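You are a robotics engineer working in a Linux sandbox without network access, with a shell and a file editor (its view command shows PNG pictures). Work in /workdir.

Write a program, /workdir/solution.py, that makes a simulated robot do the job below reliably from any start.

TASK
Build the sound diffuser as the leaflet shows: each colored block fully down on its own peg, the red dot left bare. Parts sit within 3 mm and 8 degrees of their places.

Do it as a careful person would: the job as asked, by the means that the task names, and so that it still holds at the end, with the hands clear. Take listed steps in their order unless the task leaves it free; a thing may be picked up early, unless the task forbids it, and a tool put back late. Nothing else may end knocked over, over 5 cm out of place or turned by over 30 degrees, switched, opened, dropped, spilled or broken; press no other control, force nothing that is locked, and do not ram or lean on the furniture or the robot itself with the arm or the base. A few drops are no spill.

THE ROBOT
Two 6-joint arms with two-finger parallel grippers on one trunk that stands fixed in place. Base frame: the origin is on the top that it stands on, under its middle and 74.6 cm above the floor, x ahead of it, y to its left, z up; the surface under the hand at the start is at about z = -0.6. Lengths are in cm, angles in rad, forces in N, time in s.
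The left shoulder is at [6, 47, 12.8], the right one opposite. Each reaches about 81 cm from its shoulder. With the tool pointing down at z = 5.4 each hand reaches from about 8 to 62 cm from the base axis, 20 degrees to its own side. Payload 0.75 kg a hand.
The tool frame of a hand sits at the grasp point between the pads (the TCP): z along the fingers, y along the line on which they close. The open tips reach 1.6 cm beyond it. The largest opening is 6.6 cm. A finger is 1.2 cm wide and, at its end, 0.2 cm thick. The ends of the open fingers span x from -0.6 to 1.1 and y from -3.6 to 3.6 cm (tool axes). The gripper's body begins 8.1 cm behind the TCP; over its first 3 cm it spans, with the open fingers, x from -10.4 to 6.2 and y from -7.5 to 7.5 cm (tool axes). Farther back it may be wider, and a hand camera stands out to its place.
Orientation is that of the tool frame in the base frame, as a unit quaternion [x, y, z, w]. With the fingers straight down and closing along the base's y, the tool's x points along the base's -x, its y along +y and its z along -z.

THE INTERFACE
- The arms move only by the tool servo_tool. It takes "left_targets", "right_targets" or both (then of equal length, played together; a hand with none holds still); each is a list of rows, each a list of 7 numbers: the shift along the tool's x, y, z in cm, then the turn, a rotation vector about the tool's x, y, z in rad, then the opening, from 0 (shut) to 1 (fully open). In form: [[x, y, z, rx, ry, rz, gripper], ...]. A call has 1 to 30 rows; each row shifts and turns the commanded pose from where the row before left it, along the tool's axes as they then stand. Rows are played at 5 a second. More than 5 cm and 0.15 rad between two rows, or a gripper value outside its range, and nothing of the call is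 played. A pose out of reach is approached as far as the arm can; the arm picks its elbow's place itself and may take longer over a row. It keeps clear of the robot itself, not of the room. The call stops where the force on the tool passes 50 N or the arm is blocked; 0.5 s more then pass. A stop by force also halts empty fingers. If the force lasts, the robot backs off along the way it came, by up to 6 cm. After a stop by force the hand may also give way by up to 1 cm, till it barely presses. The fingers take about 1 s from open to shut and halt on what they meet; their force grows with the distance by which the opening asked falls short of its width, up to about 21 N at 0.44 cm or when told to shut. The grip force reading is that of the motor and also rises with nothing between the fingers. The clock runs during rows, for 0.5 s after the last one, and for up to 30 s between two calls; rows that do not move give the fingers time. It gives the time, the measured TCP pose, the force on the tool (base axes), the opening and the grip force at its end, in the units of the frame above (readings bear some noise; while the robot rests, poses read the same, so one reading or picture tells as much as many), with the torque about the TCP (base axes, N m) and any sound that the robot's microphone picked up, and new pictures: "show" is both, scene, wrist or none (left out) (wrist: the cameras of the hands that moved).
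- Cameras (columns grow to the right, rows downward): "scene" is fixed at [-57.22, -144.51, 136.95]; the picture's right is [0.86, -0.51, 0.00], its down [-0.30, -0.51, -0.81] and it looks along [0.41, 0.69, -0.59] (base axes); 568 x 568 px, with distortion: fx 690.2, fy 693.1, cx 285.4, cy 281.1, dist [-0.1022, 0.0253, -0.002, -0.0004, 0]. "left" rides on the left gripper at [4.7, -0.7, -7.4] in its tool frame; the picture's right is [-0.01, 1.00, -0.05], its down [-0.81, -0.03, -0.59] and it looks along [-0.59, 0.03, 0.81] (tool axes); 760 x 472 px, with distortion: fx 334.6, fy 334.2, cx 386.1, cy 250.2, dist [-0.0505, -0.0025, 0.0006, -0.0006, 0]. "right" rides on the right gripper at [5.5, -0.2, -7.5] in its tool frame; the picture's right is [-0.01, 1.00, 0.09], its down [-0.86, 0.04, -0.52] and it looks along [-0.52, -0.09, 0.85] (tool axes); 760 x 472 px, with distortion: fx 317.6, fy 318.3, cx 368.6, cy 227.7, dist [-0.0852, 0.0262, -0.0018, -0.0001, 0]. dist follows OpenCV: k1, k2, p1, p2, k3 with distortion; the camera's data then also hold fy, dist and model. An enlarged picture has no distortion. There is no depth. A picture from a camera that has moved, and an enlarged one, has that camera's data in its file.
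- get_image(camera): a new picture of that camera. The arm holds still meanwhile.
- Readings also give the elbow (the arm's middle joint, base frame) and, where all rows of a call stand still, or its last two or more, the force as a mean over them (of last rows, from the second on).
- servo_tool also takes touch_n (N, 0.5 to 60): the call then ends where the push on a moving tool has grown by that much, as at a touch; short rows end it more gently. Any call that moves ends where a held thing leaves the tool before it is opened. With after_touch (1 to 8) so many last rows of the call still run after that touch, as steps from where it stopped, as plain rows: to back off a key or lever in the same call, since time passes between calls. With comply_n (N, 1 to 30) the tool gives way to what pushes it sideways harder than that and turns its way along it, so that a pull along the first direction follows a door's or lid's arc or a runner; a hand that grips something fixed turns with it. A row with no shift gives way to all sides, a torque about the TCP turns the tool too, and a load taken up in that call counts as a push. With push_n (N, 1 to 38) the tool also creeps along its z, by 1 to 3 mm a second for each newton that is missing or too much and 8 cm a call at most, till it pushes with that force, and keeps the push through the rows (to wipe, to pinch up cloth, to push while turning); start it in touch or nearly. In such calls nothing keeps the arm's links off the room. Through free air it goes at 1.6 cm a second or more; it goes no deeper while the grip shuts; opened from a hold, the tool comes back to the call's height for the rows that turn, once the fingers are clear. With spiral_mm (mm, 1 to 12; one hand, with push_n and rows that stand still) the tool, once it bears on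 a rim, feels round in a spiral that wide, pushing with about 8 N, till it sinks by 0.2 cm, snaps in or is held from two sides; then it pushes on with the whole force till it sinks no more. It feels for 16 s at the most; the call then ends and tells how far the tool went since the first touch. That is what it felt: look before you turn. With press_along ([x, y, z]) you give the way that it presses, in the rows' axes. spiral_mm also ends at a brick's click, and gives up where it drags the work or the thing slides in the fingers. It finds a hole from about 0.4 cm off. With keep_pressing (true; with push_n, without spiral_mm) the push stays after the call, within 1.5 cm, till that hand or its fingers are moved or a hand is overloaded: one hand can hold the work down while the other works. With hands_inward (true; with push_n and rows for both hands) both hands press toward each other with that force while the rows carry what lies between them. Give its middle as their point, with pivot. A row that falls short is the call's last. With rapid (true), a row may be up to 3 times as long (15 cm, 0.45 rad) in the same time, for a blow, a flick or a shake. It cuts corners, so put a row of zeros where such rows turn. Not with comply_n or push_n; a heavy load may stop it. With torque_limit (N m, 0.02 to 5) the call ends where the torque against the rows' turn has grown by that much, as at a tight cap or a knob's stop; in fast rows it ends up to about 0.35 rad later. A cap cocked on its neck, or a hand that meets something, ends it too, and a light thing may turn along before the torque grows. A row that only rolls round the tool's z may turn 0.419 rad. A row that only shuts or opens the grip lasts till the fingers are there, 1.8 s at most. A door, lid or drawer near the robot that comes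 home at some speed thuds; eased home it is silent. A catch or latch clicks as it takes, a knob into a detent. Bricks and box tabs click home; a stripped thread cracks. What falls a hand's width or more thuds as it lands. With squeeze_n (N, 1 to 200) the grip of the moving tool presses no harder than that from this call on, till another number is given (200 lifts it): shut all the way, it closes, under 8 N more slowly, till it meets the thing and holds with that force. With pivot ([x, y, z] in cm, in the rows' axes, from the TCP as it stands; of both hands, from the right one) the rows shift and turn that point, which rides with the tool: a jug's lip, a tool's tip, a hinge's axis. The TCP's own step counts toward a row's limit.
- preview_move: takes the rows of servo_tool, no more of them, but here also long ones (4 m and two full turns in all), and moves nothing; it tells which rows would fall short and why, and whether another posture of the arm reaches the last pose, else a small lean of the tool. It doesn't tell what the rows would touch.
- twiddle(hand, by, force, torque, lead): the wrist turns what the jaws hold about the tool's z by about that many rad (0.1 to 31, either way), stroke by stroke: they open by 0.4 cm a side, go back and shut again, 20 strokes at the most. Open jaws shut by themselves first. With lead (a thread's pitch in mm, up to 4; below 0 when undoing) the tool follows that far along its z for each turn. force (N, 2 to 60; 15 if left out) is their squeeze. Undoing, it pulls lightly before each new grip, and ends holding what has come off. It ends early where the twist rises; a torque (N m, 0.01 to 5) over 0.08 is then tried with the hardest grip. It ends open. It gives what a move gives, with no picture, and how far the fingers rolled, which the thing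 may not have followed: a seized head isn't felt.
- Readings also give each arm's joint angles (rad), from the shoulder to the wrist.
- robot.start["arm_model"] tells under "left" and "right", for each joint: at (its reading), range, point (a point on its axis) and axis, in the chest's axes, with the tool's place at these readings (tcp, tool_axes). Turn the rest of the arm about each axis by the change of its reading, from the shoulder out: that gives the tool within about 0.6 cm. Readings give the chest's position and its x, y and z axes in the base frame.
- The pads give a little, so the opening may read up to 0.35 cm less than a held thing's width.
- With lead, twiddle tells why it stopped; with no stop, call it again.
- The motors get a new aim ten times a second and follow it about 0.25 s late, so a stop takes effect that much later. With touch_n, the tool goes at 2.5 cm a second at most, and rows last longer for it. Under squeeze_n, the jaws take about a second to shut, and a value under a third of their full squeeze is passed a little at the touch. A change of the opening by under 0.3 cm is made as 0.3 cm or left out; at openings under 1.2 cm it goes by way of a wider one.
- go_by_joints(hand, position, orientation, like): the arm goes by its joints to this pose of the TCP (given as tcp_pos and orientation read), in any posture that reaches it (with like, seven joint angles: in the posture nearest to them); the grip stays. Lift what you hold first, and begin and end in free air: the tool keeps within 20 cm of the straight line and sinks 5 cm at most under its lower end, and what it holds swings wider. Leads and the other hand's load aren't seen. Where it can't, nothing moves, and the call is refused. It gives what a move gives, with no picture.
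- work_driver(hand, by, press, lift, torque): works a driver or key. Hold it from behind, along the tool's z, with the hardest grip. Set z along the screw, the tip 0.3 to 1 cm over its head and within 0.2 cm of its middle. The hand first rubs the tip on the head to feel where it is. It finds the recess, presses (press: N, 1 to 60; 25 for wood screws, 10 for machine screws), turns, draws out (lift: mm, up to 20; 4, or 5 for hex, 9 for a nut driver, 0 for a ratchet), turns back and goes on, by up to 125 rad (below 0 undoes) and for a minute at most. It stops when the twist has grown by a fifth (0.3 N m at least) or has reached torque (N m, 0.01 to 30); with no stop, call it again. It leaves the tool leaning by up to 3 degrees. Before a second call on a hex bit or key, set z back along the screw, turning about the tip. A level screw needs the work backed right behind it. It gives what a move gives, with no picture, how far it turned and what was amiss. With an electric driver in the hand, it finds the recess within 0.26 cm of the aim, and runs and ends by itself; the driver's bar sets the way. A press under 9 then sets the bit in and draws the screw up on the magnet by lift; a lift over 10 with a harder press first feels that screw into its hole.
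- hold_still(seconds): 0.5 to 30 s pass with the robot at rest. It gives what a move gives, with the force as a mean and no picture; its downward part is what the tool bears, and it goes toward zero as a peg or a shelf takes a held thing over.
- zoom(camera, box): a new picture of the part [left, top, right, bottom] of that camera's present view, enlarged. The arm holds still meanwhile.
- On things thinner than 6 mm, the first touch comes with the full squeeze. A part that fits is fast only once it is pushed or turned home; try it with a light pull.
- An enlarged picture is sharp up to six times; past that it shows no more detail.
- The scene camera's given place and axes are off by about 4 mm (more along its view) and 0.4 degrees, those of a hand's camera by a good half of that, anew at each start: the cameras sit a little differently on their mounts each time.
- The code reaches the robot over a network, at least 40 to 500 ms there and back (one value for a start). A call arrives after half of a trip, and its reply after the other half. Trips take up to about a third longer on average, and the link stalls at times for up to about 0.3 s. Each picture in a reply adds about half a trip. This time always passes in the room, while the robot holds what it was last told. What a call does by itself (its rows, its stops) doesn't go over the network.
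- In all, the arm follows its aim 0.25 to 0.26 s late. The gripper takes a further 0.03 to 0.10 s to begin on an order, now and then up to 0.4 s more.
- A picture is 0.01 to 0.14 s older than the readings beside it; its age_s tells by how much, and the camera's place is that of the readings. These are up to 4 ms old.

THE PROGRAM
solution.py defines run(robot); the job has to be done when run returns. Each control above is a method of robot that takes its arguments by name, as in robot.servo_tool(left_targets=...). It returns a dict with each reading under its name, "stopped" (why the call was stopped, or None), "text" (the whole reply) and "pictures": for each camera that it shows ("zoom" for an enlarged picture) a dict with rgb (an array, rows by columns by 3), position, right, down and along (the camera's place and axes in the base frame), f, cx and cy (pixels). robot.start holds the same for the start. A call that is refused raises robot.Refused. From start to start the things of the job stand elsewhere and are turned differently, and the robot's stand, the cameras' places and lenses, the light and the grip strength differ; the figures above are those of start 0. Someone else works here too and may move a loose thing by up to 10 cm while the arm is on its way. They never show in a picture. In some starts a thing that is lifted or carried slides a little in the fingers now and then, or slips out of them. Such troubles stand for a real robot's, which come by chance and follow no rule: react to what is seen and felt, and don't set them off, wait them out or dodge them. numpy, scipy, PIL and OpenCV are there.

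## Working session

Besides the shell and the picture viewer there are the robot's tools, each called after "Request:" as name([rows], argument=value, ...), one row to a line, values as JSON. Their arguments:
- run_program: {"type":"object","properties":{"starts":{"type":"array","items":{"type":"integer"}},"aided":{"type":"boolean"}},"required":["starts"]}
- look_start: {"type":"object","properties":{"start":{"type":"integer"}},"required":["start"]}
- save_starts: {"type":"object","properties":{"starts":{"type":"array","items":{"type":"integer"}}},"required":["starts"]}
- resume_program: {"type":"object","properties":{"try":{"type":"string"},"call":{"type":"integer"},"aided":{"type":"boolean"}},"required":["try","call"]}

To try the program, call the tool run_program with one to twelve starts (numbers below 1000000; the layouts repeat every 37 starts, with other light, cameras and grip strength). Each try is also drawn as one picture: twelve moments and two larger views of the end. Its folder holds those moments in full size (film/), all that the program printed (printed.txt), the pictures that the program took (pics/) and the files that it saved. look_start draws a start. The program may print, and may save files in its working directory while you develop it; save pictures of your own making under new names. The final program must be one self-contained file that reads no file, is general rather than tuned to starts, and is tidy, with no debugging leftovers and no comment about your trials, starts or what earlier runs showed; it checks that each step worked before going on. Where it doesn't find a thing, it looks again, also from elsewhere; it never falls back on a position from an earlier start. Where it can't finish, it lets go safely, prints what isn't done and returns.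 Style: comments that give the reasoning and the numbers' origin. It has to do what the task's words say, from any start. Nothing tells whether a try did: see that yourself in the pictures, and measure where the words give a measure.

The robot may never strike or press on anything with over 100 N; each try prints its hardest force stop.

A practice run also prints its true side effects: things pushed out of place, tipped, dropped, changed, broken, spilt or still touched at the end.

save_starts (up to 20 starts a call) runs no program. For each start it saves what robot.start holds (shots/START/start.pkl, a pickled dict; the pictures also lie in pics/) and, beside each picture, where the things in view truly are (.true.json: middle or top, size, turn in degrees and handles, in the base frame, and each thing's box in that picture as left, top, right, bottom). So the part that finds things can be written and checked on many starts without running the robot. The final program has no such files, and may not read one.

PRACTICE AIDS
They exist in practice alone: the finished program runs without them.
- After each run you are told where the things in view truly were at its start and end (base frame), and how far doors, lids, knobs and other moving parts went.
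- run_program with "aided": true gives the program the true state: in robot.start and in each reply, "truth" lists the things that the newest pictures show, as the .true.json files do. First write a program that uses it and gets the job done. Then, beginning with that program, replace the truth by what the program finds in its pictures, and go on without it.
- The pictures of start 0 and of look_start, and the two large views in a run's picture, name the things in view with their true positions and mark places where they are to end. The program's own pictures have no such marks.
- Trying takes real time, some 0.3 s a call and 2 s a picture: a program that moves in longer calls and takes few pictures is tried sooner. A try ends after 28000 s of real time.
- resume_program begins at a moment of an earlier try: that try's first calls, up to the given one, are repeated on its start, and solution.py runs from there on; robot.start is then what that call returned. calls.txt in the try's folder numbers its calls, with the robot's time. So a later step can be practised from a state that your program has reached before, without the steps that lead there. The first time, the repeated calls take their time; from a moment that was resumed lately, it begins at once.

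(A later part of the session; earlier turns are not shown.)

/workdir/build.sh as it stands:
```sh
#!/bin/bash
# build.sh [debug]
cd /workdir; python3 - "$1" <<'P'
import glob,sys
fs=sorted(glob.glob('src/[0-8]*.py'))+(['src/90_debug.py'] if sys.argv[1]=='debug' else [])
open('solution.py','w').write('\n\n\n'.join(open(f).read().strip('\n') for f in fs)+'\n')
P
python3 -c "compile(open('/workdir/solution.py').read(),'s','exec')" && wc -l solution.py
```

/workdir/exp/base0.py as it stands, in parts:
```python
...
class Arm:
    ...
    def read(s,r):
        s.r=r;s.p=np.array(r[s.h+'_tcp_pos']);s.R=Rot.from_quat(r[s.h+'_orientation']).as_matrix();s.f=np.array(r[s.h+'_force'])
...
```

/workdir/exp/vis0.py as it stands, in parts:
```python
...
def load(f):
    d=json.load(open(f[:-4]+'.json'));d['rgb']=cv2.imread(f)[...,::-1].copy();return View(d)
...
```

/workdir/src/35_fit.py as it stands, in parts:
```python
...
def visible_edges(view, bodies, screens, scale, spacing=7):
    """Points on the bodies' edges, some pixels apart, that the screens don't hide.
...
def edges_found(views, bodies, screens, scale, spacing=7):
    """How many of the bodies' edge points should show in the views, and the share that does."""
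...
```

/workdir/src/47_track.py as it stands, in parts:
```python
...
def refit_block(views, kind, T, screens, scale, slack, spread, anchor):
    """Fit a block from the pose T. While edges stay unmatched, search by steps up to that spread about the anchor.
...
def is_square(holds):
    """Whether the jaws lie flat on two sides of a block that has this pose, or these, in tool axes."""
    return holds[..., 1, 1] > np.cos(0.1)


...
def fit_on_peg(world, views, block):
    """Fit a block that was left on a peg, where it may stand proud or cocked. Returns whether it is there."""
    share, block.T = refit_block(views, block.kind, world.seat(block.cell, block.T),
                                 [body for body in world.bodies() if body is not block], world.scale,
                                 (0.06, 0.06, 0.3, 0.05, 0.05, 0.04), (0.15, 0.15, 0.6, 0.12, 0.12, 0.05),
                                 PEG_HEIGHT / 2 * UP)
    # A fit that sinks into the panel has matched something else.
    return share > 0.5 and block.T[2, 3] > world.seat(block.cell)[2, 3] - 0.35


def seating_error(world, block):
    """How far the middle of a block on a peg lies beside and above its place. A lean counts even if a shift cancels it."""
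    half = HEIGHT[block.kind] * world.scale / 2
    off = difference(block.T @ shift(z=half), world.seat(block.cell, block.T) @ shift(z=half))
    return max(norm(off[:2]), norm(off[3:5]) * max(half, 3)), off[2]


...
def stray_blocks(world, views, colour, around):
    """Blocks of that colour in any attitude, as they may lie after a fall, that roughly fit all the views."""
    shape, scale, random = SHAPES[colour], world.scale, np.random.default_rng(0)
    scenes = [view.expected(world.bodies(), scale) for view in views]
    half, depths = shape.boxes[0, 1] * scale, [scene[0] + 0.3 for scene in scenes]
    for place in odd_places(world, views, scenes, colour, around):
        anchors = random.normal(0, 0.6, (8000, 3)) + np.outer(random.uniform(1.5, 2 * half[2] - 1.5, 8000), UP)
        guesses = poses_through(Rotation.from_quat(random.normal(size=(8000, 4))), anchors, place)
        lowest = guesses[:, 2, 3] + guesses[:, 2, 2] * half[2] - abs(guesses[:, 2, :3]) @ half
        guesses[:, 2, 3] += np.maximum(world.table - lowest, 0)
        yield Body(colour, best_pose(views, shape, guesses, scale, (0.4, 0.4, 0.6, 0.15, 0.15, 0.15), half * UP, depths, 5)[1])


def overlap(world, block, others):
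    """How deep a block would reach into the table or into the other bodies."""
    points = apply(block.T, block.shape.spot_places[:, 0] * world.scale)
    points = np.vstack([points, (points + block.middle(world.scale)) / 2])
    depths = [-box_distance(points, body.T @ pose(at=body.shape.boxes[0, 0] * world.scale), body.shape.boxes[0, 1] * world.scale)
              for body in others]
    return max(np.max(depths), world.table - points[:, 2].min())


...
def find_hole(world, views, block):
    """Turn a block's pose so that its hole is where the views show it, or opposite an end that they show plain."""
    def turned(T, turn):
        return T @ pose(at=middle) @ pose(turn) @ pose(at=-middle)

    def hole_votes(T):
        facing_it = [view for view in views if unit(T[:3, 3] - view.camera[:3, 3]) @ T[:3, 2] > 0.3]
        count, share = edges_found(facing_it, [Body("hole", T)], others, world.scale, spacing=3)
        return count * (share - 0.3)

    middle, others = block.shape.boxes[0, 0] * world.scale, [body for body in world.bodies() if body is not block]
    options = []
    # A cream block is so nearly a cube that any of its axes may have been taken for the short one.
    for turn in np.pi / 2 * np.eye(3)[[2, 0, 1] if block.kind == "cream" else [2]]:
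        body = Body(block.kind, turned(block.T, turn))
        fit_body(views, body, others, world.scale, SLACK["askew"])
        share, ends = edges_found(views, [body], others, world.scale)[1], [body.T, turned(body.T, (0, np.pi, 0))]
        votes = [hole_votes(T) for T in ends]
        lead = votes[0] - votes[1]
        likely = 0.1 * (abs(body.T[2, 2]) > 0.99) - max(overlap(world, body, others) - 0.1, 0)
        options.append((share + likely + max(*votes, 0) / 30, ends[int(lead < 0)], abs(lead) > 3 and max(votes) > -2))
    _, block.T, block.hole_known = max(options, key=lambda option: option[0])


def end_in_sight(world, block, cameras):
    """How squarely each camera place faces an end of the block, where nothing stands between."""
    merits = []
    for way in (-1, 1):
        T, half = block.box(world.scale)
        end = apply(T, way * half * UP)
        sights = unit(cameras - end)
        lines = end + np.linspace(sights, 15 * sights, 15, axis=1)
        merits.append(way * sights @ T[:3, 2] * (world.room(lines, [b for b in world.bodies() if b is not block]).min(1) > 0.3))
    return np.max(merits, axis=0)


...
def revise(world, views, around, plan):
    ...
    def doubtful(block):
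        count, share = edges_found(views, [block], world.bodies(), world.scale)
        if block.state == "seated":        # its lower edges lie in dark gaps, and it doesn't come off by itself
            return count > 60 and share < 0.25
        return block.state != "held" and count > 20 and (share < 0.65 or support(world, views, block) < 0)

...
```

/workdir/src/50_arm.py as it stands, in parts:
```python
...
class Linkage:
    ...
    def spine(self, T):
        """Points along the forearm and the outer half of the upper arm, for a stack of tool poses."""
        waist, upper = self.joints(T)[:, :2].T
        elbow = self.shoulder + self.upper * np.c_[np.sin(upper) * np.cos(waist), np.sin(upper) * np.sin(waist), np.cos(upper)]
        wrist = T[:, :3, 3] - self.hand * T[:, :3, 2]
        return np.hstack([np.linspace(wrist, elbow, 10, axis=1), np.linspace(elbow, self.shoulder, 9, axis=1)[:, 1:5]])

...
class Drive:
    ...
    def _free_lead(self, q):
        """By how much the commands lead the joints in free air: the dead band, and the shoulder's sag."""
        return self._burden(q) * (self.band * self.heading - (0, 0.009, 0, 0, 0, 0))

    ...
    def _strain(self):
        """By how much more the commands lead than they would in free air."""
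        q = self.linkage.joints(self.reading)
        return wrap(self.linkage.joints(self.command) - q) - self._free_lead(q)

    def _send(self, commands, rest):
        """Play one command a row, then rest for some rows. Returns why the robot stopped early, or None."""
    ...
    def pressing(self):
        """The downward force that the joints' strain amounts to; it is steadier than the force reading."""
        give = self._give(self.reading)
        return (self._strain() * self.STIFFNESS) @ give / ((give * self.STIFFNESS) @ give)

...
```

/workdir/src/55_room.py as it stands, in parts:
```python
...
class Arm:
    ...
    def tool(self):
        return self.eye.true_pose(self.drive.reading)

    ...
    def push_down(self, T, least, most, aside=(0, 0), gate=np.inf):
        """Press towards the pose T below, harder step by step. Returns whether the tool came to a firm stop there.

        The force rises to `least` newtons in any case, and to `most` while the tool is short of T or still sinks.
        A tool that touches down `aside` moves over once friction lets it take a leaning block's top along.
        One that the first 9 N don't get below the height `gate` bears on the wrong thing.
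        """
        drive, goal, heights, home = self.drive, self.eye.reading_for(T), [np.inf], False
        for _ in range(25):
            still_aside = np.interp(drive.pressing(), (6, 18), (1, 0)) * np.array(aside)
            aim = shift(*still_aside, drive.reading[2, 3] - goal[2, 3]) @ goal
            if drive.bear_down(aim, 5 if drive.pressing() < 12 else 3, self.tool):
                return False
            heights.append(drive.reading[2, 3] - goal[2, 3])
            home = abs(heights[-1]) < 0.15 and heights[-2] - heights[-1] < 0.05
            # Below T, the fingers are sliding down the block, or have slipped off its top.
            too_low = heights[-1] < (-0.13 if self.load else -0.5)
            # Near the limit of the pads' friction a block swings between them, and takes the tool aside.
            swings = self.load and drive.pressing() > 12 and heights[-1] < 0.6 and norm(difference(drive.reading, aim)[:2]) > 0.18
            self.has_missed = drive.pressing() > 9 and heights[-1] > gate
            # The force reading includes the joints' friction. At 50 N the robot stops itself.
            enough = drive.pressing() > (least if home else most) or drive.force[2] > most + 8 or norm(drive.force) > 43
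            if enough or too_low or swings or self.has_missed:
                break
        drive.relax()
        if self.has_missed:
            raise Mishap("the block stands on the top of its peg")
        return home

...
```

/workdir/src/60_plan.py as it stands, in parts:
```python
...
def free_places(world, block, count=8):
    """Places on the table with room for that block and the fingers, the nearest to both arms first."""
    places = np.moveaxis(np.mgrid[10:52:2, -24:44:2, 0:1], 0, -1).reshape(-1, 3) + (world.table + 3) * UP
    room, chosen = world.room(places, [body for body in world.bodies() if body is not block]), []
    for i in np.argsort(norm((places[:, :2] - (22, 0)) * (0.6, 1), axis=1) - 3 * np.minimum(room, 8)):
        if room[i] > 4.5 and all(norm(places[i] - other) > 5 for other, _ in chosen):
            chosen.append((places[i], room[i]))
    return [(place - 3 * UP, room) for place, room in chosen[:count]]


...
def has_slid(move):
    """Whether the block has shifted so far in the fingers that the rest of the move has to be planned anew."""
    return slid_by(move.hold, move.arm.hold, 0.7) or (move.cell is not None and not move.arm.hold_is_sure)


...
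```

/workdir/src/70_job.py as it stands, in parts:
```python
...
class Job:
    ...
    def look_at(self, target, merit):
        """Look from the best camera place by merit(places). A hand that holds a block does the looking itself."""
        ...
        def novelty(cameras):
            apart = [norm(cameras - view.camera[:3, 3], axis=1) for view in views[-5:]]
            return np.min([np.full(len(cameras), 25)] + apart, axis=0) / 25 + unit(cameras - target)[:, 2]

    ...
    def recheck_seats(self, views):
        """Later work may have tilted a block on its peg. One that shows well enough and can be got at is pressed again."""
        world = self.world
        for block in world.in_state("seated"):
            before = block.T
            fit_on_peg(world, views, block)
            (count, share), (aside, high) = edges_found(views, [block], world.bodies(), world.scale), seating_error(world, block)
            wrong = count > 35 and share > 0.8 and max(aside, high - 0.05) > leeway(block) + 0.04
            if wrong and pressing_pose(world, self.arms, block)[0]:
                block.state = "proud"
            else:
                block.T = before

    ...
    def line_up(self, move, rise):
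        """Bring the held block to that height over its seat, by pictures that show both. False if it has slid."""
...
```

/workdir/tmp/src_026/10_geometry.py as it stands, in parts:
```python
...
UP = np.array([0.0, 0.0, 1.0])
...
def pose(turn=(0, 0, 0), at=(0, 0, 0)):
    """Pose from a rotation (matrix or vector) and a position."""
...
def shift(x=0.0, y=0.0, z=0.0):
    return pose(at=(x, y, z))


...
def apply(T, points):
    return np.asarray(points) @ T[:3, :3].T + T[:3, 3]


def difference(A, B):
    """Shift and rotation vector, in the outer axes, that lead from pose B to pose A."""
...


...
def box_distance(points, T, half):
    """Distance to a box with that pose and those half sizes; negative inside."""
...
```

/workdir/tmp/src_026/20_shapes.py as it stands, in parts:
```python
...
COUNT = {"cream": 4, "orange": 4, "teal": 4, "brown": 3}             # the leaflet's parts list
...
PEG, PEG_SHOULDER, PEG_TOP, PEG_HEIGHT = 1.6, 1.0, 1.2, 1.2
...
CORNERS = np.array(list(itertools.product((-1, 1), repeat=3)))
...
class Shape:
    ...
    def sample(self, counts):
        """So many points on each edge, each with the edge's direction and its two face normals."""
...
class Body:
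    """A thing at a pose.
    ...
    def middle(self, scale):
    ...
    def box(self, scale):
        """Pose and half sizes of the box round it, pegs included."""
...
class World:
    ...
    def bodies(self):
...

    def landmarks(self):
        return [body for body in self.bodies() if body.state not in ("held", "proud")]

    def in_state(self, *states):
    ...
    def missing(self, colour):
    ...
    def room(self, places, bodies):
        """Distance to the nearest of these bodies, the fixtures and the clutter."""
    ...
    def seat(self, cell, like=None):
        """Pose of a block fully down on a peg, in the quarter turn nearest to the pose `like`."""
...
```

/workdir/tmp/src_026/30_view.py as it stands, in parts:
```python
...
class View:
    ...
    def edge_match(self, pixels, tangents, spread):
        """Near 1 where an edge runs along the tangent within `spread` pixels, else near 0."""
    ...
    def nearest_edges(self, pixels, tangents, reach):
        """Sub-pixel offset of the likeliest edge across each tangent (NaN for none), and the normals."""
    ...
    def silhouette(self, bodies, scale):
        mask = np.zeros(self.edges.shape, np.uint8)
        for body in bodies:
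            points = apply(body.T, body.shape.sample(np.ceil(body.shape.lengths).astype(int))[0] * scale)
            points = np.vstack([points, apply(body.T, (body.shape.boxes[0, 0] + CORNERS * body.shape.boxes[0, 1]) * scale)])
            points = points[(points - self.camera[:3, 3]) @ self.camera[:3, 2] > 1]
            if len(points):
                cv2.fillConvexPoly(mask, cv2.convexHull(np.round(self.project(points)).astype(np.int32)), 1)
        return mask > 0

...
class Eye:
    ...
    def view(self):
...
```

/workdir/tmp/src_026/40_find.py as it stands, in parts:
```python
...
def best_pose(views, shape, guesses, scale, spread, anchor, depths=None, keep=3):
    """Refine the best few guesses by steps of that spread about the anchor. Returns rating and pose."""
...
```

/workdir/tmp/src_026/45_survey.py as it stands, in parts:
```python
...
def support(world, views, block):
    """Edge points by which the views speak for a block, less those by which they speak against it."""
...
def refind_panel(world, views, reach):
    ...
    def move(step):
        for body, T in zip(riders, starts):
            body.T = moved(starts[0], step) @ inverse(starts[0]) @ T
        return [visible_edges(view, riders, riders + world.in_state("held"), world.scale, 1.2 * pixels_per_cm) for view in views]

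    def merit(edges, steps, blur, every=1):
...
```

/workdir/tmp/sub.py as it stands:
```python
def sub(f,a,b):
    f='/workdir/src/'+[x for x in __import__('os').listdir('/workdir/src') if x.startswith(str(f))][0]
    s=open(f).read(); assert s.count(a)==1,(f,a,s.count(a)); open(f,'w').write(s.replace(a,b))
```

```bash
cd /workdir && awk 'length>120 && length<=125{print FILENAME":"FNR": "$0}' src/[0-8]*.py
```

```text
src/30_view.py:113:             points = np.vstack([points, apply(body.T, (body.shape.boxes[0, 0] + CORNERS * body.shape.boxes[0, 1]) * scale)])
src/35_fit.py:34:         parts.append((np.full(shown.sum(), number), apply(body.T, points[shown] * scale), runs[shown] @ body.T[:3, :3].T))
src/35_fit.py:150:         found.extend((abs(view.nearest_edges(pixels, tangents, 2)[0]) < 1.2) & (view.edge_match(pixels, tangents, 2) > 0.3))
src/35_fit.py:156:     spots, normals = apply(body.T, body.shape.spot_places[:, 0] * scale), body.shape.spot_places[:, 1] @ body.T[:3, :3].T
src/45_survey.py:82:     world.blocks = [block for colour in COUNT for block in [b for b in world.blocks if b.kind == colour][:COUNT[colour]]]
src/47_track.py:62:     """How far the middle of a block on a peg lies beside and above its place. A lean counts even if a shift cancels it."""
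src/47_track.py:213:         if world.missing(block.kind) and overlap(world, block, world.bodies()) < 0.5 and support(world, views, block) > -5:
src/50_arm.py:149:             self.band = np.clip(self.band + 0.06 * reversed_ * np.clip(self._strain() * self.heading, -0.01, 0.01), 0, 0.025)
src/50_arm.py:177:             self._send([self.linkage.tool(q + self._free_lead(q) + share * self._strain()) for share in (0.6, 0.3, 0)], 0)
src/55_room.py:60:     return (distance - radii).min(1), 1.5 * np.maximum(2 - clutter.min(1), 0) + np.sqrt(np.maximum(1 - clutter, 0).sum(1))
src/55_room.py:64:     """Stops on the way from the reading T up to a height: straight up as far as the arm gets, then drawn in or leant out."""
src/55_room.py:71:     changes = sorted(itertools.product(np.arange(-12, 20, 2), np.arange(0, 0.9, 0.15)), key=lambda c: abs(c[0]) + 25 * c[1])
src/55_room.py:166:         for height, turning in itertools.product(np.arange(lowest, max(lowest + 5, 31), 2), ((0, 1), (0.5, 1), (0, 0.5))):
src/60_plan.py:53:     neighbours = [HEIGHT[block.kind] for block in world.in_state("seated") if abs(np.subtract(block.cell, cell)).max() == 1]
src/60_plan.py:107:             upright = [(pose(at=move.goal[:3, 3] * (1, 1, 0) + world.table * UP), None)] if move.goal[2, 2] < 0.5 else []
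src/60_plan.py:134:         if stray not in blocks and box_distance(stray.middle(world.scale) * (1, 1, 0), *world.panel.box(world.scale)) < 2:
src/60_plan.py:159:     seats = [(world.seat(cell), cell) for cell in cells if is_square(arm.hold) and arm.hold_is_sure and not arm.has_missed]
src/70_job.py:124:                     views += self.look_at(target, lambda cameras: 4 * end_in_sight(world, block, cameras) + novelty(cameras))
src/70_job.py:128:         """Later work may have tilted a block on its peg. One that shows well enough and can be got at is pressed again."""
src/70_job.py:243:         if has_slid(move) or not all(self.line_up(move, rise) for rise in np.arange(entry, peg + 2, -2.5 * world.scale)):
```

```bash
cd /workdir && python3 - <<'E'
exec(open('tmp/sub.py').read())
sub(45,'''        return [visible_edges(view, riders, riders + world.in_state("held"), world.scale, 1.2 * pixels_per_cm) for view in views]
''','''        screens = riders + world.in_state("held")
        return [visible_edges(view, riders, screens, world.scale, 1.2 * pixels_per_cm) for view in views]
''')
sub(47,'''        yield Body(colour, best_pose(views, shape, guesses, scale, (0.4, 0.4, 0.6, 0.15, 0.15, 0.15), half * UP, depths, 5)[1])
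''','''        _, T = best_pose(views, shape, guesses, scale, (0.4, 0.4, 0.6, 0.15, 0.15, 0.15), half * UP, depths, keep=5)
        yield Body(colour, T)
''')
sub(47,'''    depths = [-box_distance(points, body.T @ pose(at=body.shape.boxes[0, 0] * world.scale), body.shape.boxes[0, 1] * world.scale)
              for body in others]
''','''    boxes = [(body.T, *body.shape.boxes[0] * world.scale) for body in others]
    depths = [-box_distance(points, T @ pose(at=centre), half) for T, centre, half in boxes]
''')
sub(47,'''    merits = []
    for way in (-1, 1):
        T, half = block.box(world.scale)
''','''    (T, half), others, merits = block.box(world.scale), world.others(block), []
    for way in (-1, 1):
''')
sub(47,'world.room(lines, [b for b in world.bodies() if b is not block])','world.room(lines, others)')
sub(47,'''    share, block.T = refit_block(views, block.kind, world.seat(block.cell, block.T),
                                 [body for body in world.bodies() if body is not block], world.scale,
                                 (0.06, 0.06, 0.3, 0.05, 0.05, 0.04), (0.15, 0.15, 0.6, 0.12, 0.12, 0.05),
                                 PEG_HEIGHT / 2 * UP)
    # A fit that sinks into the panel has matched something else.
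    return share > 0.5 and block.T[2, 3] > world.seat(block.cell)[2, 3] - 0.35
''','''    seat = world.seat(block.cell, block.T)
    # The hole has under a millimetre of play, but a block can lean about its peg by 0.25 rad.
    share, block.T = refit_block(views, block.kind, seat, world.others(block), world.scale,
                                 slack=(0.06, 0.06, 0.3, 0.05, 0.05, 0.04), spread=(0.15, 0.15, 0.6, 0.12, 0.12, 0.05),
                                 anchor=PEG_HEIGHT / 2 * UP)
    # A fit that sinks into the panel has matched something else.
    return share > 0.5 and block.T[2, 3] > seat[2, 3] - 0.35
''')
sub(47,'world.scale, [body for body in world.bodies() if body is not block]\n','world.scale, world.others(block)\n')
sub(60,'[body for body in world.bodies() if body is not block]','world.others(block)')
sub(20,'''    def landmarks(self):''','''    def others(self, block):
        return [body for body in self.bodies() if body is not block]

    def landmarks(self):''')
sub(50,'''        elbow = self.shoulder + self.upper * np.c_[np.sin(upper) * np.cos(waist), np.sin(upper) * np.sin(waist), np.cos(upper)]
''','''        along = np.c_[np.sin(upper) * np.cos(waist), np.sin(upper) * np.sin(waist), np.cos(upper)]
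        elbow = self.shoulder + self.upper * along
''')
sub(55,'''            swings = self.load and drive.pressing() > 12 and heights[-1] < 0.6 and norm(difference(drive.reading, aim)[:2]) > 0.18
''','''            astray = norm(difference(drive.reading, aim)[:2]) > 0.18
            swings = self.load and astray and drive.pressing() > 12 and heights[-1] < PEG_HEIGHT / 2
''')
sub(70,'''            (count, share), (aside, high) = edges_found(views, [block], world.bodies(), world.scale), seating_error(world, block)
''','''            count, share = edges_found(views, [block], world.bodies(), world.scale)
            aside, high = seating_error(world, block)
''')
sub(30,'''            points = apply(body.T, body.shape.sample(np.ceil(body.shape.lengths).astype(int))[0] * scale)
            points = np.vstack([points, apply(body.T, (body.shape.boxes[0, 0] + CORNERS * body.shape.boxes[0, 1]) * scale)])
''','''            shape, (centre, half) = body.shape, body.shape.boxes[0]
            points = np.vstack([shape.sample(np.ceil(shape.lengths).astype(int))[0], centre + CORNERS * half])
            points = apply(body.T, points * scale)
''')
sub(35,'''        parts.append((np.full(shown.sum(), number), apply(body.T, points[shown] * scale), runs[shown] @ body.T[:3, :3].T))
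''','''        points, runs = apply(body.T, points[shown] * scale), runs[shown] @ body.T[:3, :3].T
        parts.append((np.full(len(points), number), points, runs))
''')
sub(35,'''        found.extend((abs(view.nearest_edges(pixels, tangents, 2)[0]) < 1.2) & (view.edge_match(pixels, tangents, 2) > 0.3))
''','''        offsets, _ = view.nearest_edges(pixels, tangents, 2)
        found.extend((abs(offsets) < 1.2) & (view.edge_match(pixels, tangents, 2) > 0.3))
''')
sub(35,'''    spots, normals = apply(body.T, body.shape.spot_places[:, 0] * scale), body.shape.spot_places[:, 1] @ body.T[:3, :3].T
''','''    spots = apply(body.T, body.shape.spot_places[:, 0] * scale)
    normals = body.shape.spot_places[:, 1] @ body.T[:3, :3].T
''')
sub(45,'''    world.blocks = [block for colour in COUNT for block in [b for b in world.blocks if b.kind == colour][:COUNT[colour]]]
''','''    world.blocks = [block for colour, count in COUNT.items()
                    for block in [other for other in world.blocks if other.kind == colour][:count]]
''')
sub(47,'"""How far the middle of a block on a peg lies beside and above its place. A lean counts even if a shift cancels it."""','"""How far a block\'s middle lies beside and above its place on the peg. A lean counts as lying beside it."""')
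sub(47,'''        if world.missing(block.kind) and overlap(world, block, world.bodies()) < 0.5 and support(world, views, block) > -5:
''','''        possible = world.missing(block.kind) and overlap(world, block, world.bodies()) < 0.5
        if possible and support(world, views, block) > -5:
''')
sub(50,'''            self.band = np.clip(self.band + 0.06 * reversed_ * np.clip(self._strain() * self.heading, -0.01, 0.01), 0, 0.025)
''','''            shortfall = np.clip(self._strain() * self.heading, -0.01, 0.01)
            self.band = np.clip(self.band + 0.06 * reversed_ * shortfall, 0, 0.025)
''')
sub(50,'''            self._send([self.linkage.tool(q + self._free_lead(q) + share * self._strain()) for share in (0.6, 0.3, 0)], 0)
''','''            free = q + self._free_lead(q)
            self._send([self.linkage.tool(free + share * self._strain()) for share in (0.6, 0.3, 0)], 0)
''')
sub(55,'''    return (distance - radii).min(1), 1.5 * np.maximum(2 - clutter.min(1), 0) + np.sqrt(np.maximum(1 - clutter, 0).sum(1))
''','''    cost = 1.5 * np.maximum(2 - clutter.min(1), 0) + np.sqrt(np.maximum(1 - clutter, 0).sum(1))
    return (distance - radii).min(1), cost
''')
sub(55,'"""Stops on the way from the reading T up to a height: straight up as far as the arm gets, then drawn in or leant out."""','"""Stops from the reading T up to a height: straight up as far as the arm gets, then drawn in or leant out."""')
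sub(55,'''np.arange(0, 0.9, 0.15)), key=lambda c: abs(c[0]) + 25 * c[1])''','''np.arange(0, 0.9, 0.15)),
                     key=lambda change: abs(change[0]) + 25 * change[1])''')
sub(55,'''        for height, turning in itertools.product(np.arange(lowest, max(lowest + 5, 31), 2), ((0, 1), (0.5, 1), (0, 0.5))):
''','''        heights = np.arange(lowest, max(lowest + 5, 31), 2)
        for height, turning in itertools.product(heights, ((0, 1), (0.5, 1), (0, 0.5))):
''')
sub(60,'''for block in world.in_state("seated") if abs(np.subtract''','''for block in world.in_state("seated")
                  if abs(np.subtract''')
sub(60,'''            upright = [(pose(at=move.goal[:3, 3] * (1, 1, 0) + world.table * UP), None)] if''','''            upright = [(shift(*move.goal[:2, 3], world.table), None)] if''')
sub(60,'''        if stray not in blocks and box_distance(stray.middle(world.scale) * (1, 1, 0), *world.panel.box(world.scale)) < 2:
''','''        in_the_way = box_distance(stray.middle(world.scale) * (1, 1, 0), *world.panel.box(world.scale)) < 2
        if in_the_way and stray not in blocks:
''')
sub(60,'''    seats = [(world.seat(cell), cell) for cell in cells if is_square(arm.hold) and arm.hold_is_sure and not arm.has_missed]
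''','''    well_held = is_square(arm.hold) and arm.hold_is_sure and not arm.has_missed
    seats = [(world.seat(cell), cell) for cell in cells if well_held]
''')
sub(70,'''                    views += self.look_at(target, lambda cameras: 4 * end_in_sight(world, block, cameras) + novelty(cameras))
''','''                    views += self.look_at(target, lambda at: 4 * end_in_sight(world, block, at) + novelty(at))
''')
sub(70,'"""Later work may have tilted a block on its peg. One that shows well enough and can be got at is pressed again."""','"""Later work may have tilted a block on its peg. One that shows well and can be got at is pressed again."""')
sub(70,'''        if has_slid(move) or not all(self.line_up(move, rise) for rise in np.arange(entry, peg + 2, -2.5 * world.scale)):
''','''        rises = np.arange(entry, peg + 2, -2.5 * world.scale)
        if has_slid(move) or not all(self.line_up(move, rise) for rise in rises):
''')
E
awk 'length>120{print FILENAME":"FNR": "$0}' src/[0-8]*.py; ./build.sh debug; cp -r src tmp/src_029
```

```text
2449 solution.py
```

Request:
run_program(starts=[1102,1103,1106,1107,1135,1130], aided=true)

```text
start 1102: the program ran to its end; ended at 992 s after 602 calls; force stops 0; side effects: none; picture: runs/029_start1102/film.png
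truly, at the start (base frame, cm): diffuser panel middle [38.7, 11.6, 1.1], turned 63.0 degrees; cream block middle [20.5, 23.9, 1.2], turned -126.0 degrees; cream block middle [24.4, -12.3, 1.2], turned 27.0 degrees; cream block middle [15.3, 1.8, 1.2], turned -9.0 degrees; cream block middle [14.5, 33.8, 1.2], turned -56.0 degrees; orange block middle [18.8, 15.5, 2.4], turned -78.0 degrees; orange block middle [30.6, -13.0, 2.4], turned -80.0 degrees; orange block middle [30.5, -6.5, 2.4], turned -100.0 degrees; orange block middle [35.7, 41.9, 2.4], turned 68.0 degrees; teal block middle [35.9, 33.7, 3.7], turned -170.0 degrees; teal block middle [37.2, -16.4, 3.7], turned -110.0 degrees; teal block middle [38.1, -9.4, 3.7], turned -88.0 degrees; teal block middle [46.4, 43.1, 3.7], turned -58.0 degrees; brown block middle [43.7, 33.0, 4.9], turned -51.0 degrees; brown block middle [46.0, -17.0, 4.9], turned 5.0 degrees; brown block middle [47.3, -8.3, 4.9], turned -102.0 degrees
truly, at the end (base frame, cm): diffuser panel middle [37.8, 12.4, 1.1], turned 64.0 degrees; cream block middle [36.9, 15.3, 3.3], turned 63.0 degrees; cream block middle [42.7, 17.3, 3.3], turned 63.0 degrees; cream block middle [31.0, 13.3, 3.3], turned -26.0 degrees; cream block middle [40.8, 3.7, 3.3], turned 154.0 degrees; orange block middle [34.9, 21.1, 4.6], turned -27.0 degrees; orange block middle [44.6, 11.4, 4.5], turned -26.0 degrees; orange block middle [33.0, 7.5, 4.5], turned -116.0 degrees; orange block middle [38.8, 9.5, 4.5], turned 64.0 degrees; teal block middle [38.8, 19.2, 5.8], turned 153.0 degrees; teal block middle [29.1, 9.4, 5.8], turned 63.0 degrees; teal block middle [40.8, 13.3, 5.8], turned -28.0 degrees; teal block middle [42.7, 7.6, 5.8], turned 153.0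 degrees; brown block middle [32.9, 17.3, 7.1], turned -117.0 degrees; brown block middle [34.9, 11.4, 7.1], turned -116.0 degrees; brown block middle [36.9, 5.6, 7.1], turned -117.0 degrees
Looking again: stopped in row 5 (left hand): the held thing left the tool; the commanded pose is now the measured one
The diffuser is built.
views 175 real 1041 cpu 72

start 1103: the program ran to its end; ended at 1566 s after 709 calls; force stops 0; side effects: none; picture: runs/029_start1103/film.png
truly, at the start (base frame, cm): diffuser panel middle [39.6, 14.0, 0.7], turned 176.0 degrees; cream block middle [18.4, 27.7, 0.8], turned 163.0 degrees; cream block middle [26.2, -1.7, 0.8], turned -93.0 degrees; cream block middle [23.6, 16.4, 0.8], turned 2.0 degrees; cream block middle [21.0, 34.4, 0.8], turned -113.0 degrees; orange block middle [42.5, 44.0, 2.0], turned -140.0 degrees; orange block middle [40.1, -5.4, 2.0], turned -1.0 degrees; orange block middle [32.9, -5.3, 2.0], turned 61.0 degrees; orange block middle [37.3, 34.5, 2.0], turned -162.0 degrees; teal block middle [32.1, 45.4, 3.2], turned 158.0 degrees; teal block middle [39.8, -20.8, 3.2], turned 30.0 degrees; teal block middle [54.0, 31.8, 3.2], turned 62.0 degrees; teal block middle [30.5, 29.9, 3.2], turned 105.0 degrees; brown block middle [47.1, -16.7, 4.4], turned 109.0 degrees; brown block middle [18.1, -5.1, 4.4], turned 172.0 degrees; brown block middle [44.7, -0.5, 4.4], turned 168.0 degrees
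truly, at the end (base frame, cm): diffuser panel middle [39.4, 14.1, 0.7], turned 176.0 degrees; cream block middle [41.0, 7.7, 2.8], turned -4.0 degrees; cream block middle [37.1, 12.1, 2.8], turned -94.0 degrees; cream block middle [33.2, 16.6, 2.8], turned 87.0 degrees; cream block middle [46.0, 20.0, 2.8], turned 86.0 degrees; orange block middle [45.5, 11.6, 4.0], turned 87.0 degrees; orange block middle [32.7, 8.1, 4.0], turned 86.0 degrees; orange block middle [41.5, 16.1, 4.1], turned 86.0 degrees; orange block middle [37.6, 20.5, 4.0], turned 86.0 degrees; teal block middle [45.2, 7.4, 5.3], turned 176.0 degrees; teal block middle [33.0, 12.3, 5.3], turned 176.0 degrees; teal block middle [41.8, 20.2, 5.3], turned -93.0 degrees; teal block middle [37.4, 16.3, 5.3], turned 86.0 degrees; brown block middle [36.9, 7.9, 6.5], turned 86.0 degrees; brown block middle [41.3, 11.9, 6.5], turned -93.0 degrees; brown block middle [45.7, 15.8, 6.5], turned -94.0 degrees
Looking again: the arm was held up
Looking again: one of the teal blocks is missing
The diffuser is built.
views 219 real 1643 cpu 174

start 1106: the program ran to its end; ended at 916 s after 577 calls; force stops 0; side effects: none; picture: runs/029_start1106/film.png
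truly, at the start (base frame, cm): diffuser panel middle [31.8, 18.3, 1.7], turned -116.0 degrees; cream block middle [9.3, 31.3, 1.8], turned 138.0 degrees; cream block middle [7.2, 7.3, 1.8], turned 6.0 degrees; cream block middle [23.3, -0.9, 1.8], turned 103.0 degrees; cream block middle [26.7, 39.6, 1.8], turned 118.0 degrees; orange block middle [37.7, 42.1, 3.1], turned -80.0 degrees; orange block middle [47.3, 41.2, 3.1], turned -71.0 degrees; orange block middle [54.6, 46.4, 3.1], turned 128.0 degrees; orange block middle [33.6, 48.5, 3.1], turned 12.0 degrees; teal block middle [41.1, 2.9, 4.4], turned 144.0 degrees; teal block middle [48.1, -3.9, 4.4], turned 122.0 degrees; teal block middle [49.0, 11.1, 4.4], turned -110.0 degrees; teal block middle [32.4, -0.6, 4.4], turned -103.0 degrees; brown block middle [52.3, 29.4, 5.7], turned -123.0 degrees; brown block middle [39.0, -9.7, 5.7], turned -107.0 degrees; brown block middle [28.6, -6.8, 5.7], turned -95.0 degrees
truly, at the end (base frame, cm): diffuser panel middle [31.7, 18.4, 1.7], turned -117.0 degrees; cream block middle [38.7, 17.4, 4.0], turned -27.0 degrees; cream block middle [32.7, 15.4, 4.0], turned 63.0 degrees; cream block middle [28.8, 27.4, 4.0], turned -117.0 degrees; cream block middle [26.7, 13.4, 4.0], turned -117.0 degrees; orange block middle [34.7, 9.4, 5.3], turned 153.0 degrees; orange block middle [36.7, 23.4, 5.3], turned -117.0 degrees; orange block middle [24.7, 19.4, 5.3], turned 153.0 degrees; orange block middle [30.7, 21.4, 5.3], turned -26.0 degrees; teal block middle [30.7, 11.4, 6.6], turned -27.0 degrees; teal block middle [26.7, 23.4, 6.6], turned -117.0 degrees; teal block middle [28.7, 17.4, 6.6], turned 153.0 degrees; teal block middle [40.8, 21.4, 6.6], turned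 153.0 degrees; brown block middle [36.7, 13.4, 7.9], turned 154.0 degrees; brown block middle [32.8, 25.5, 7.9], turned -117.0 degrees; brown block middle [34.7, 19.4, 7.9], turned 63.0 degrees
The diffuser is built.
views 171 real 1027 cpu 78

start 1107: the program ran to its end; ended at 1157 s after 660 calls; force stops 0; side effects: none; picture: runs/029_start1107/film.png
truly, at the start (base frame, cm): diffuser panel middle [30.8, 12.5, 1.0], turned -94.0 degrees; cream block middle [15.9, 13.5, 1.1], turned -91.0 degrees; cream block middle [28.7, -21.4, 1.1], turned -51.0 degrees; cream block middle [14.8, -8.5, 1.1], turned -25.0 degrees; cream block middle [14.3, 30.3, 1.1], turned 96.0 degrees; orange block middle [27.7, 29.7, 2.3], turned 53.0 degrees; orange block middle [46.5, 3.9, 2.3], turned 81.0 degrees; orange block middle [23.4, -9.7, 2.3], turned -100.0 degrees; orange block middle [31.2, 36.9, 2.3], turned 151.0 degrees; teal block middle [37.4, -3.4, 3.5], turned -103.0 degrees; teal block middle [46.9, -7.8, 3.5], turned -54.0 degrees; teal block middle [40.0, -21.2, 3.5], turned -117.0 degrees; teal block middle [41.3, 32.8, 3.5], turned -94.0 degrees; brown block middle [44.6, -13.6, 4.6], turned -143.0 degrees; brown block middle [47.0, 26.0, 4.6], turned -128.0 degrees; brown block middle [47.4, 15.4, 4.6], turned -46.0 degrees
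truly, at the end (base frame, cm): diffuser panel middle [30.7, 12.5, 1.0], turned -93.0 degrees; cream block middle [36.8, 14.1, 3.1], turned -94.0 degrees; cream block middle [28.3, 6.6, 3.1], turned 87.0 degrees; cream block middle [32.6, 10.3, 3.1], turned 177.0 degrees; cream block middle [25.1, 18.8, 3.1], turned 176.0 degrees; orange block middle [28.9, 14.5, 4.3], turned -3.0 degrees; orange block middle [24.6, 10.8, 4.3], turned 87.0 degrees; orange block middle [33.1, 18.3, 4.3], turned 86.0 degrees; orange block middle [36.3, 6.1, 4.2], turned -93.0 degrees; teal block middle [37.1, 18.1, 5.4], turned 87.0 degrees; teal block middle [28.6, 10.6, 5.4], turned -93.0 degrees; teal block middle [32.3, 6.3, 5.4], turned -4.0 degrees; teal block middle [24.8, 14.8, 5.4], turned -93.0 degrees; brown block middle [32.8, 14.2, 6.6], turned -3.0 degrees; brown block middle [29.1, 18.5, 6.6], turned 86.0 degrees; brown block middle [36.6, 10.0, 6.6], turned -93.0 degrees
The diffuser is built.
views 176 real 1119 cpu 75

start 1135: the program ran to its end; ended at 1450 s after 852 calls; force stops 0; side effects: none; picture: runs/029_start1135/film.png
truly, at the start (base frame, cm): diffuser panel middle [31.3, 8.5, 1.4], turned -94.0 degrees; cream block middle [26.1, 27.1, 1.6], turned -66.0 degrees; cream block middle [29.1, -22.9, 1.6], turned 145.0 degrees; cream block middle [12.4, 3.2, 1.6], turned 84.0 degrees; cream block middle [16.1, 33.5, 1.6], turned 112.0 degrees; orange block middle [35.0, 26.9, 2.8], turned -114.0 degrees; orange block middle [39.9, -17.5, 2.8], turned 151.0 degrees; orange block middle [26.6, -10.9, 2.8], turned -96.0 degrees; orange block middle [48.0, -1.7, 2.8], turned 18.0 degrees; teal block middle [42.0, 24.9, 4.1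], turned 112.0 degrees; teal block middle [47.2, -13.0, 4.1], turned -29.0 degrees; teal block middle [42.0, 33.6, 4.1], turned -175.0 degrees; teal block middle [49.9, 29.9, 4.1], turned -133.0 degrees; brown block middle [41.1, -24.2, 5.4], turned 4.0 degrees; brown block middle [51.7, -24.5, 5.4], turned 12.0 degrees; brown block middle [51.6, 22.2, 5.4], turned -97.0 degrees
truly, at the end (base frame, cm): diffuser panel middle [31.2, 8.3, 1.4], turned -95.0 degrees; cream block middle [25.1, 15.5, 3.7], turned -5.0 degrees; cream block middle [33.3, 5.9, 3.7], turned -5.0 degrees; cream block middle [38.1, 10.0, 3.7], turned 176.0 degrees; cream block middle [28.5, 1.8, 3.8], turned -5.0 degrees; orange block middle [34.0, 14.8, 5.0], turned 176.0 degrees; orange block middle [24.4, 6.6, 5.0], turned -94.0 degrees; orange block middle [37.4, 1.1, 5.0], turned 86.0 degrees; orange block middle [29.2, 10.7, 5.0], turned 85.0 degrees; teal block middle [28.8, 6.3, 6.3], turned 85.0 degrees; teal block middle [32.9, 1.5, 6.3], turned 86.0 degrees; teal block middle [24.8, 11.1, 6.3], turned -95.0 degrees; teal block middle [38.5, 14.5, 6.3], turned 175.0 degrees; brown block middle [37.7, 5.5, 7.6], turned 176.0 degrees; brown block middle [29.5, 15.2, 7.6], turned 175.0 degrees; brown block middle [33.6, 10.4, 7.6], turned 85.0 degrees
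The diffuser is built.
views 187 real 1641 cpu 84

start 1130: the program ran to its end; ended at 1495 s after 846 calls; force stops 0; side effects: none; picture: runs/029_start1130/film.png
truly, at the start (base frame, cm): diffuser panel middle [38.8, 8.2, 1.6], turned -87.0 degrees; cream block middle [12.0, 9.9, 1.7], turned 152.0 degrees; cream block middle [7.8, -7.4, 1.7], turned 103.0 degrees; cream block middle [29.0, -8.8, 1.7], turned -40.0 degrees; cream block middle [34.1, 37.7, 1.7], turned -78.0 degrees; orange block middle [27.6, 22.7, 3.0], turned -148.0 degrees; orange block middle [31.7, -19.5, 3.0], turned -108.0 degrees; orange block middle [34.5, -12.6, 3.0], turned -87.0 degrees; orange block middle [48.1, 32.5, 3.0], turned -103.0 degrees; teal block middle [37.5, 25.0, 4.2], turned -114.0 degrees; teal block middle [41.0, -22.3, 4.2], turned 18.0 degrees; teal block middle [42.9, -14.2, 4.2], turned 132.0 degrees; teal block middle [47.6, -19.8, 4.2], turned 168.0 degrees; brown block middle [47.7, 23.7, 5.5], turned 5.0 degrees; brown block middle [42.0, 30.1, 5.5], turned 91.0 degrees; brown block middle [46.8, -7.9, 5.5], turned -62.0 degrees
truly, at the end (base frame, cm): diffuser panel middle [38.7, 8.1, 1.6], turned -87.0 degrees; cream block middle [45.0, 10.6, 3.8], turned 3.0 degrees; cream block middle [36.9, 1.6, 3.8], turned 3.0 degrees; cream block middle [32.0, 14.2, 3.8], turned 93.0 degrees; cream block middle [41.0, 6.1, 3.9], turned -177.0 degrees; orange block middle [40.5, 14.6, 5.1], turned -177.0 degrees; orange block middle [32.4, 5.6, 5.1], turned 93.0 degrees; orange block middle [45.4, 2.0, 5.1], turned -87.0 degrees; orange block middle [36.5, 10.1, 5.1], turned -177.0 degrees; teal block middle [44.8, 14.8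, 6.4], turned 3.0 degrees; teal block middle [32.2, 9.9, 6.3], turned -177.0 degrees; teal block middle [41.3, 1.8, 6.4], turned 93.0 degrees; teal block middle [36.7, 5.8, 6.3], turned -87.0 degrees; brown block middle [36.3, 14.4, 7.6], turned -87.0 degrees; brown block middle [45.2, 6.3, 7.6], turned -87.0 degrees; brown block middle [40.7, 10.3, 7.6], turned -177.0 degrees
The diffuser is built.
views 186 real 1438 cpu 80
```

```bash
cd /workdir; python3 tmp/chk.py runs/029_*; python3 tmp/pr2.py runs/029_* 2>tmp/o1; grep -c PRESS runs/029_*/trace.txt | tr '\n' ' '; echo; grep -n -B8 -A22 "held up" runs/029_start1103/trace.txt | cut -c1-230 | head -70
```

```text
029_start1102 15 CBOTTOBCOTCB.CTO OK worst 0.14 teal[2 1] maxz 0.02 tilt [1, 1, 2] top3 [0.09 0.11 0.14]
029_start1103 15 CBOTTOBCOTCB.CTO OK worst 0.14 orange[3 3] maxz 0.04 tilt [0, 1, 1] top3 [0.12 0.13 0.14]
029_start1106 15 CBOTTOBCOTCB.CTO OK worst 0.12 cream[0 0] maxz -0.00 tilt [0, 0, 0] top3 [0.05 0.11 0.12]
029_start1107 15 CBOTTOBCOTCB.CTO OK worst 0.19 brown[1 2] maxz 0.08 tilt [1, 1, 1] top3 [0.15 0.17 0.19]
029_start1130 15 CBOTTOBCOTCB.CTO OK worst 0.16 teal[3 2] maxz 0.10 tilt [1, 2, 2] top3 [0.11 0.13 0.16]
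029_start1135 15 CBOTTOBCOTCB.CTO OK worst 0.13 cream[3 1] maxz 0.11 tilt [0, 1, 2] top3 [0.09 0.11 0.13]
1130 o lean  20  0.04 -0.06 z 0.48 T 0.55/ 1 -> -0.31  0.47 z 0.24 T 0.25/6 0.27/33/33
1130 o lean  20 -0.32  0.47 z 0.24 T 0.25/ 6 ->  0.43 -0.01 z 0.21 T 0.15/4 0.08/27/31
1130 t lean  10  0.05 -0.12 z 0.32 T 0.40/ 2 -> -0.49  0.15 z 0.17 T 0.20/4 0.12/29/22
1130 t lean  10  0.25 -0.08 z 0.53 T 0.50/ 2 -> -0.05 -0.29 z 0.09 T 0.10/2 0.14/32/30
runs/029_start1102/trace.txt:1 runs/029_start1103/trace.txt:4 runs/029_start1106/trace.txt:0 runs/029_start1107/trace.txt:3 runs/029_start1130/trace.txt:14 runs/029_start1135/trace.txt:15 
173-v143 t976 agr 322/0.87 p 41/0.95/0.71 b 75/0.99/1.00 d[ 0.02 -0.01 0.02] dh[-0.19 0.01 -0.04 -0.06 -1.02 -0.17] off[ 0.09 0.11 11.49 0.84 -0.07 0.41]
174-v144 t978 agr 316/0.90 p 41/0.93/0.67 b 75/0.99/1.00 d[ 0.01 -0.03 0. ] dh[-0. 0. -0. -0.01 -0.02 -0.02] off[-0.01 -0.02 11.51 0.24 -0.1 -0.1 ]
175-v145 t981 agr 342/0.89 p 42/0.86/0.67 b 75/0.96/1.00 d[-0. -0.03 0.01] dh[ 0.07 -0. 0.02 0.02 0.38 0.07] off[-0.06 -0.17 9.09 -0.58 0.12 -0.22]
176-v146 t981 agr 341/0.89 p 42/0.83/0.67 b 75/0.97/1.00 d[-0.01 -0.03 0.01] dh[-0.02 0. -0.01 -0. -0.14 -0.02] off[-0.06 -0.14 9.08 -0.44 0.11 -0.2 ]
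177-v147 t981 agr 341/0.89 p 42/0.86/0.67 b 75/0.97/1.00 d[-0.01 -0.03 0.01] dh[-0.02 0. -0.01 -0.02 -0.13 -0.02] off[-0.06 -0.12 9.08 -0.31 0.12 -0.2 ]
178-v148 t981 agr 340/0.89 p 42/0.81/0.67 b 75/0.97/1.00 d[-0.01 -0.03 0.01] dh[ 0.02 -0. 0.01 0.01 0.13 0.02] off[-0.06 -0.15 9.08 -0.44 0.11 -0.21]
179-v149 t981 agr 340/0.89 p 42/0.86/0.67 b 75/0.97/1.00 d[-0.01 -0.03 0.01] dh[-0.01 0. -0. -0. -0.07 -0.01] off[-0.06 -0.13 9.08 -0.37 0.1 -0.21]
180-v150 t987 agr 373/0.91 p 43/0.74/0.33 b 75/0.97/1.00 d[ 0. -0.06 -0. ] dh[ 0.01 0.01 -0. -0.04 0.06 0.02] off[-0. -0.12 6.85 -0.54 -0.04 -0.07]
181:  miss [ 0.19  0.08  1.52 -1.12 -1.18  0.93] way [-0.01 -0.04 -2.62] the arm was held up
182:  !! insert the arm was held up
183:  !! insert the arm was held up
184-STOCK [45.9  15.37  1.07]
185-v151 t996 agr 350/0.93 p 47/0.89/0.86 b 76/0.92/1.00 d[-0.02 -0.03 -0.02] dh[ 0.18 0.08 -0.02 -0.68 0.94 0.28]
186-v152 t1004 agr 411/0.86 p 80/0.86/1.00 o 63/0.98/1.00 d[-0.01 -0.01 -0.02] dh[ 0.08 -0.01 0.03 0.05 0.46 0.12]
187-v153 t1015 agr 259/0.90 p 50/0.88/1.00 b 75/0.93/1.00 d[-0.01 0.02 -0.1 ] dh[ 0.1 -0.01 0.02 0.02 0.58 0.09]
188-v154 t1028 agr 314/0.75 p 71/0.66/0.80 b 75/0.89/1.00 d[-0.03 -0.01 -0.04] dh[-0.1 0.02 -0.03 -0.03 -0.58 -0.2 ]
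189-v155 t1034 agr 319/0.84 p 51/0.61/0.93 o 46/0.89/1.00 d[-0.01 -0.01 0.05] dh[-0. -0.01 0.01 0.01 0.02 0.04]
190-v156 t1039 agr 376/0.84 p 79/0.73/0.89 b 75/0.97/1.00 d[ 0. -0. -0.05] dh[-0.01 0. -0.02 -0.02 -0.13 0.03]
191-v157 t1051 agr 377/0.92 p 90/0.96/0.78 b 75/0.92/1.00 d[ 0.01 -0.06 0.02] dh[-0.01 -0.01 0.01 0.1 -0.02 -0.02]
192-v158 t1056 agr 356/0.87 p 99/0.84/1.00 b 75/0.99/1.00 d[0.02 0.02 0.03] dh[ 0.05 -0. 0.01 0.01 0.27 0.03]
193-v159 t1061 agr 343/0.87 p 76/0.78/0.78 b 75/0.93/1.00 d[ 0.01 -0.01 -0. ] dh[-0.02 0.01 -0. -0.02 -0.07 -0.08]
194-v160 t1078 agr 174/0.93 p 34/0.91/1.00 b 75/0.97/1.00 d[ 0.02 0.01 -0.02] dh[-0.05 0. -0.02 0.01 -0.34 -0.04]
195-v161 t1084 agr 149/0.87 p 53/0.77/0.75 b 75/0.85/1.00 d[ 0.01 -0.01 -0.06] dh[ 0.01 0.01 0.01 -0.03 0.1 -0.09]
196-v162 t1093 agr 351/0.75 p 89/0.71/0.57 b 75/0.92/1.00 d[-0.02 0. -0.03] dh[-0.01 -0.01 0. -0.01 -0.01 0.14]
197-v163 t1109 agr 82/0.84 p 26/0.73/0.92 b 75/0.97/1.00 d[ 0.01 -0.02 -0.02] dh[ 0.01 -0.05 -0.01 0.2 0.04 0.14]
198-v164 t1115 agr 243/0.88 p 69/0.91/1.00 b 75/0.96/1.00 d[ 0.02 -0.03 0. ] dh[ 0.04 0.03 0.02 -0.13 0.25 -0.11]
199-v165 t1119 agr 315/0.83 p 90/0.76/0.89 b 75/0.92/1.00 d[ 0.01 -0.02 -0.03] dh[-0.02 0.01 -0. 0.01 -0.1 -0.1 ]
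200-v166 t1134 agr 120/0.83 p 77/0.74/0.86 b 75/1.00/1.00 d[ 0.01 -0.02 0.05] dh[-0.03 -0. -0.01 0.02 -0.18 0.01]
201-v167 t1139 agr 316/0.86 p 75/0.76/0.90 b 75/1.00/1.00 d[ 0.03 -0.01 -0.03] dh[ 0.01 0. 0.01 -0.01 0.07 -0.01]
202-v168 t1146 agr 225/0.91 p 48/0.90/nan b 75/0.95/1.00 d[-0.02 -0.03 -0.04] dh[ 0.03 0.01 0. -0.09 0.13 0.02]
203-v169 t1162 agr 82/0.93 p 24/0.71/nan b 75/0.89/1.00 d[ 0.01 -0.01 0.06] dh[-0.01 -0.02 -0.01 0.17 -0.08 0.01]
204-v170 t1166 agr 66/0.97 p 20/0.90/nan b 75/0.99/1.00 d[0.03 0.01 0.06] dh[-0.01 0.02 0.01 -0.09 -0.05 -0.1 ]
205-v171 t1170 agr 58/0.93 p 0/0.00/nan b 75/0.99/1.00 d[-0. -0.01 0.04] dh[-0.01 -0. -0. 0.03 -0.04 -0.01]
```

```bash
cd /workdir && cat > tmp/pm.py <<'E'
import sys,pickle,numpy as np
for run in sys.argv[1:]:
    F,T=pickle.load(open(f'{run}/more.pkl','rb'));last=None
    for n in sorted(T):
        p=[x for x in T[n] if 'diffuser' in x['name']]
        if p:
            c=np.array(p[0]['centre'])
            if last is not None and np.linalg.norm(c-last)>.25: print(run,n,last,c)
            last=c
E
python3 tmp/pm.py runs/029_*; grep -v '^v[0-9]' runs/029_start1102/trace.txt | grep -B3 -A12 "left the tool" | cut -c1-220 | head -30
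```

```text
runs/029_start1102 40 [38.6 11.8  1.1] [38.4 12.   1.1]
  push 0.54/4/5 0.03/6/8 0.01/10/16 drift 0.28 1.3 True 
  onpeg True [-0.02 0.01 0.09 0.47 0.8 -0.56]
MOVE left orange loose [18.6 15.4 -0.8] -> (1, 1) [39.   9.2  1.4] lean 10 cost 0.0 w 5.32
  miss [-19.76   5.4   -0.48  -1.38   3.23 128.94] way [19.89 -5.45  6.18] stopped in row 5 (left hand): the held thing left the tool; the commanded pose is now the 
  !! insert stopped in row 5 (left hand): the held thing left the tool; the commanded pose is now the 
  !! insert stopped in row 5 (left hand): the held thing left the tool; the commanded pose is now the 
STOCK [38.99  9.18  1.36]
  found orange [19.5 14.7  2.3] axis [ 0. -0.  1.] known True edges 104/0.93 [54, 55, 56]
WORLD s 1.009 pl[38.  12.1  0.3] ol[30.3 -6.7  2.3] ol[ 30.4 -13.1   2.3] ol[35.5 41.9  2.3] tl[37.9 -9.5  3.5] tl[ 37.  -16.5   3.5] tl[35.7 33.7  3.5] tl[46.2 43.1  3.5] bl[47.1 -8.4  4.8] bl[ 45.8 -17.1   4.8] bl[43.5
MOVE left orange loose [19.5 14.7 -0.8] -> (3, 3) [35.2 20.9  1.4] lean 10 cost 0.0 w 6.61
  push 0.54/3/6 0.20/4/5 0.06/8/12 0.04/13/20 drift 0.03 0.5 True 
  onpeg True [-0. -0. 0.06 0.02 -0.02 -0. ]
MOVE left orange loose [30.3 -6.6 -0.8] -> (0, 2) [33.1  7.3  1.4] lean 10 cost 0.2 w 5.32
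  push 0.36/2/4 0.07/5/8 0.05/10/16 0.00/14/26 -0.00/17/25 drift 0.10 0.8 True 
  onpeg True [ 0.01 0.01 0.05 -0.03 -0.59 -0.01]
MOVE left orange loose [35.5 41.8 -0.8] -> (1, 1) [38.9  9.2  1.4] lean 0 cost 1.2 w 5.32
  push 0.63/4/4 0.30/7/7 0.02/10/14 -0.00/14/17 drift 0.07 0.8 True 
  onpeg True [-0. 0.02 0.04 0.29 -0.01 0.02]
```

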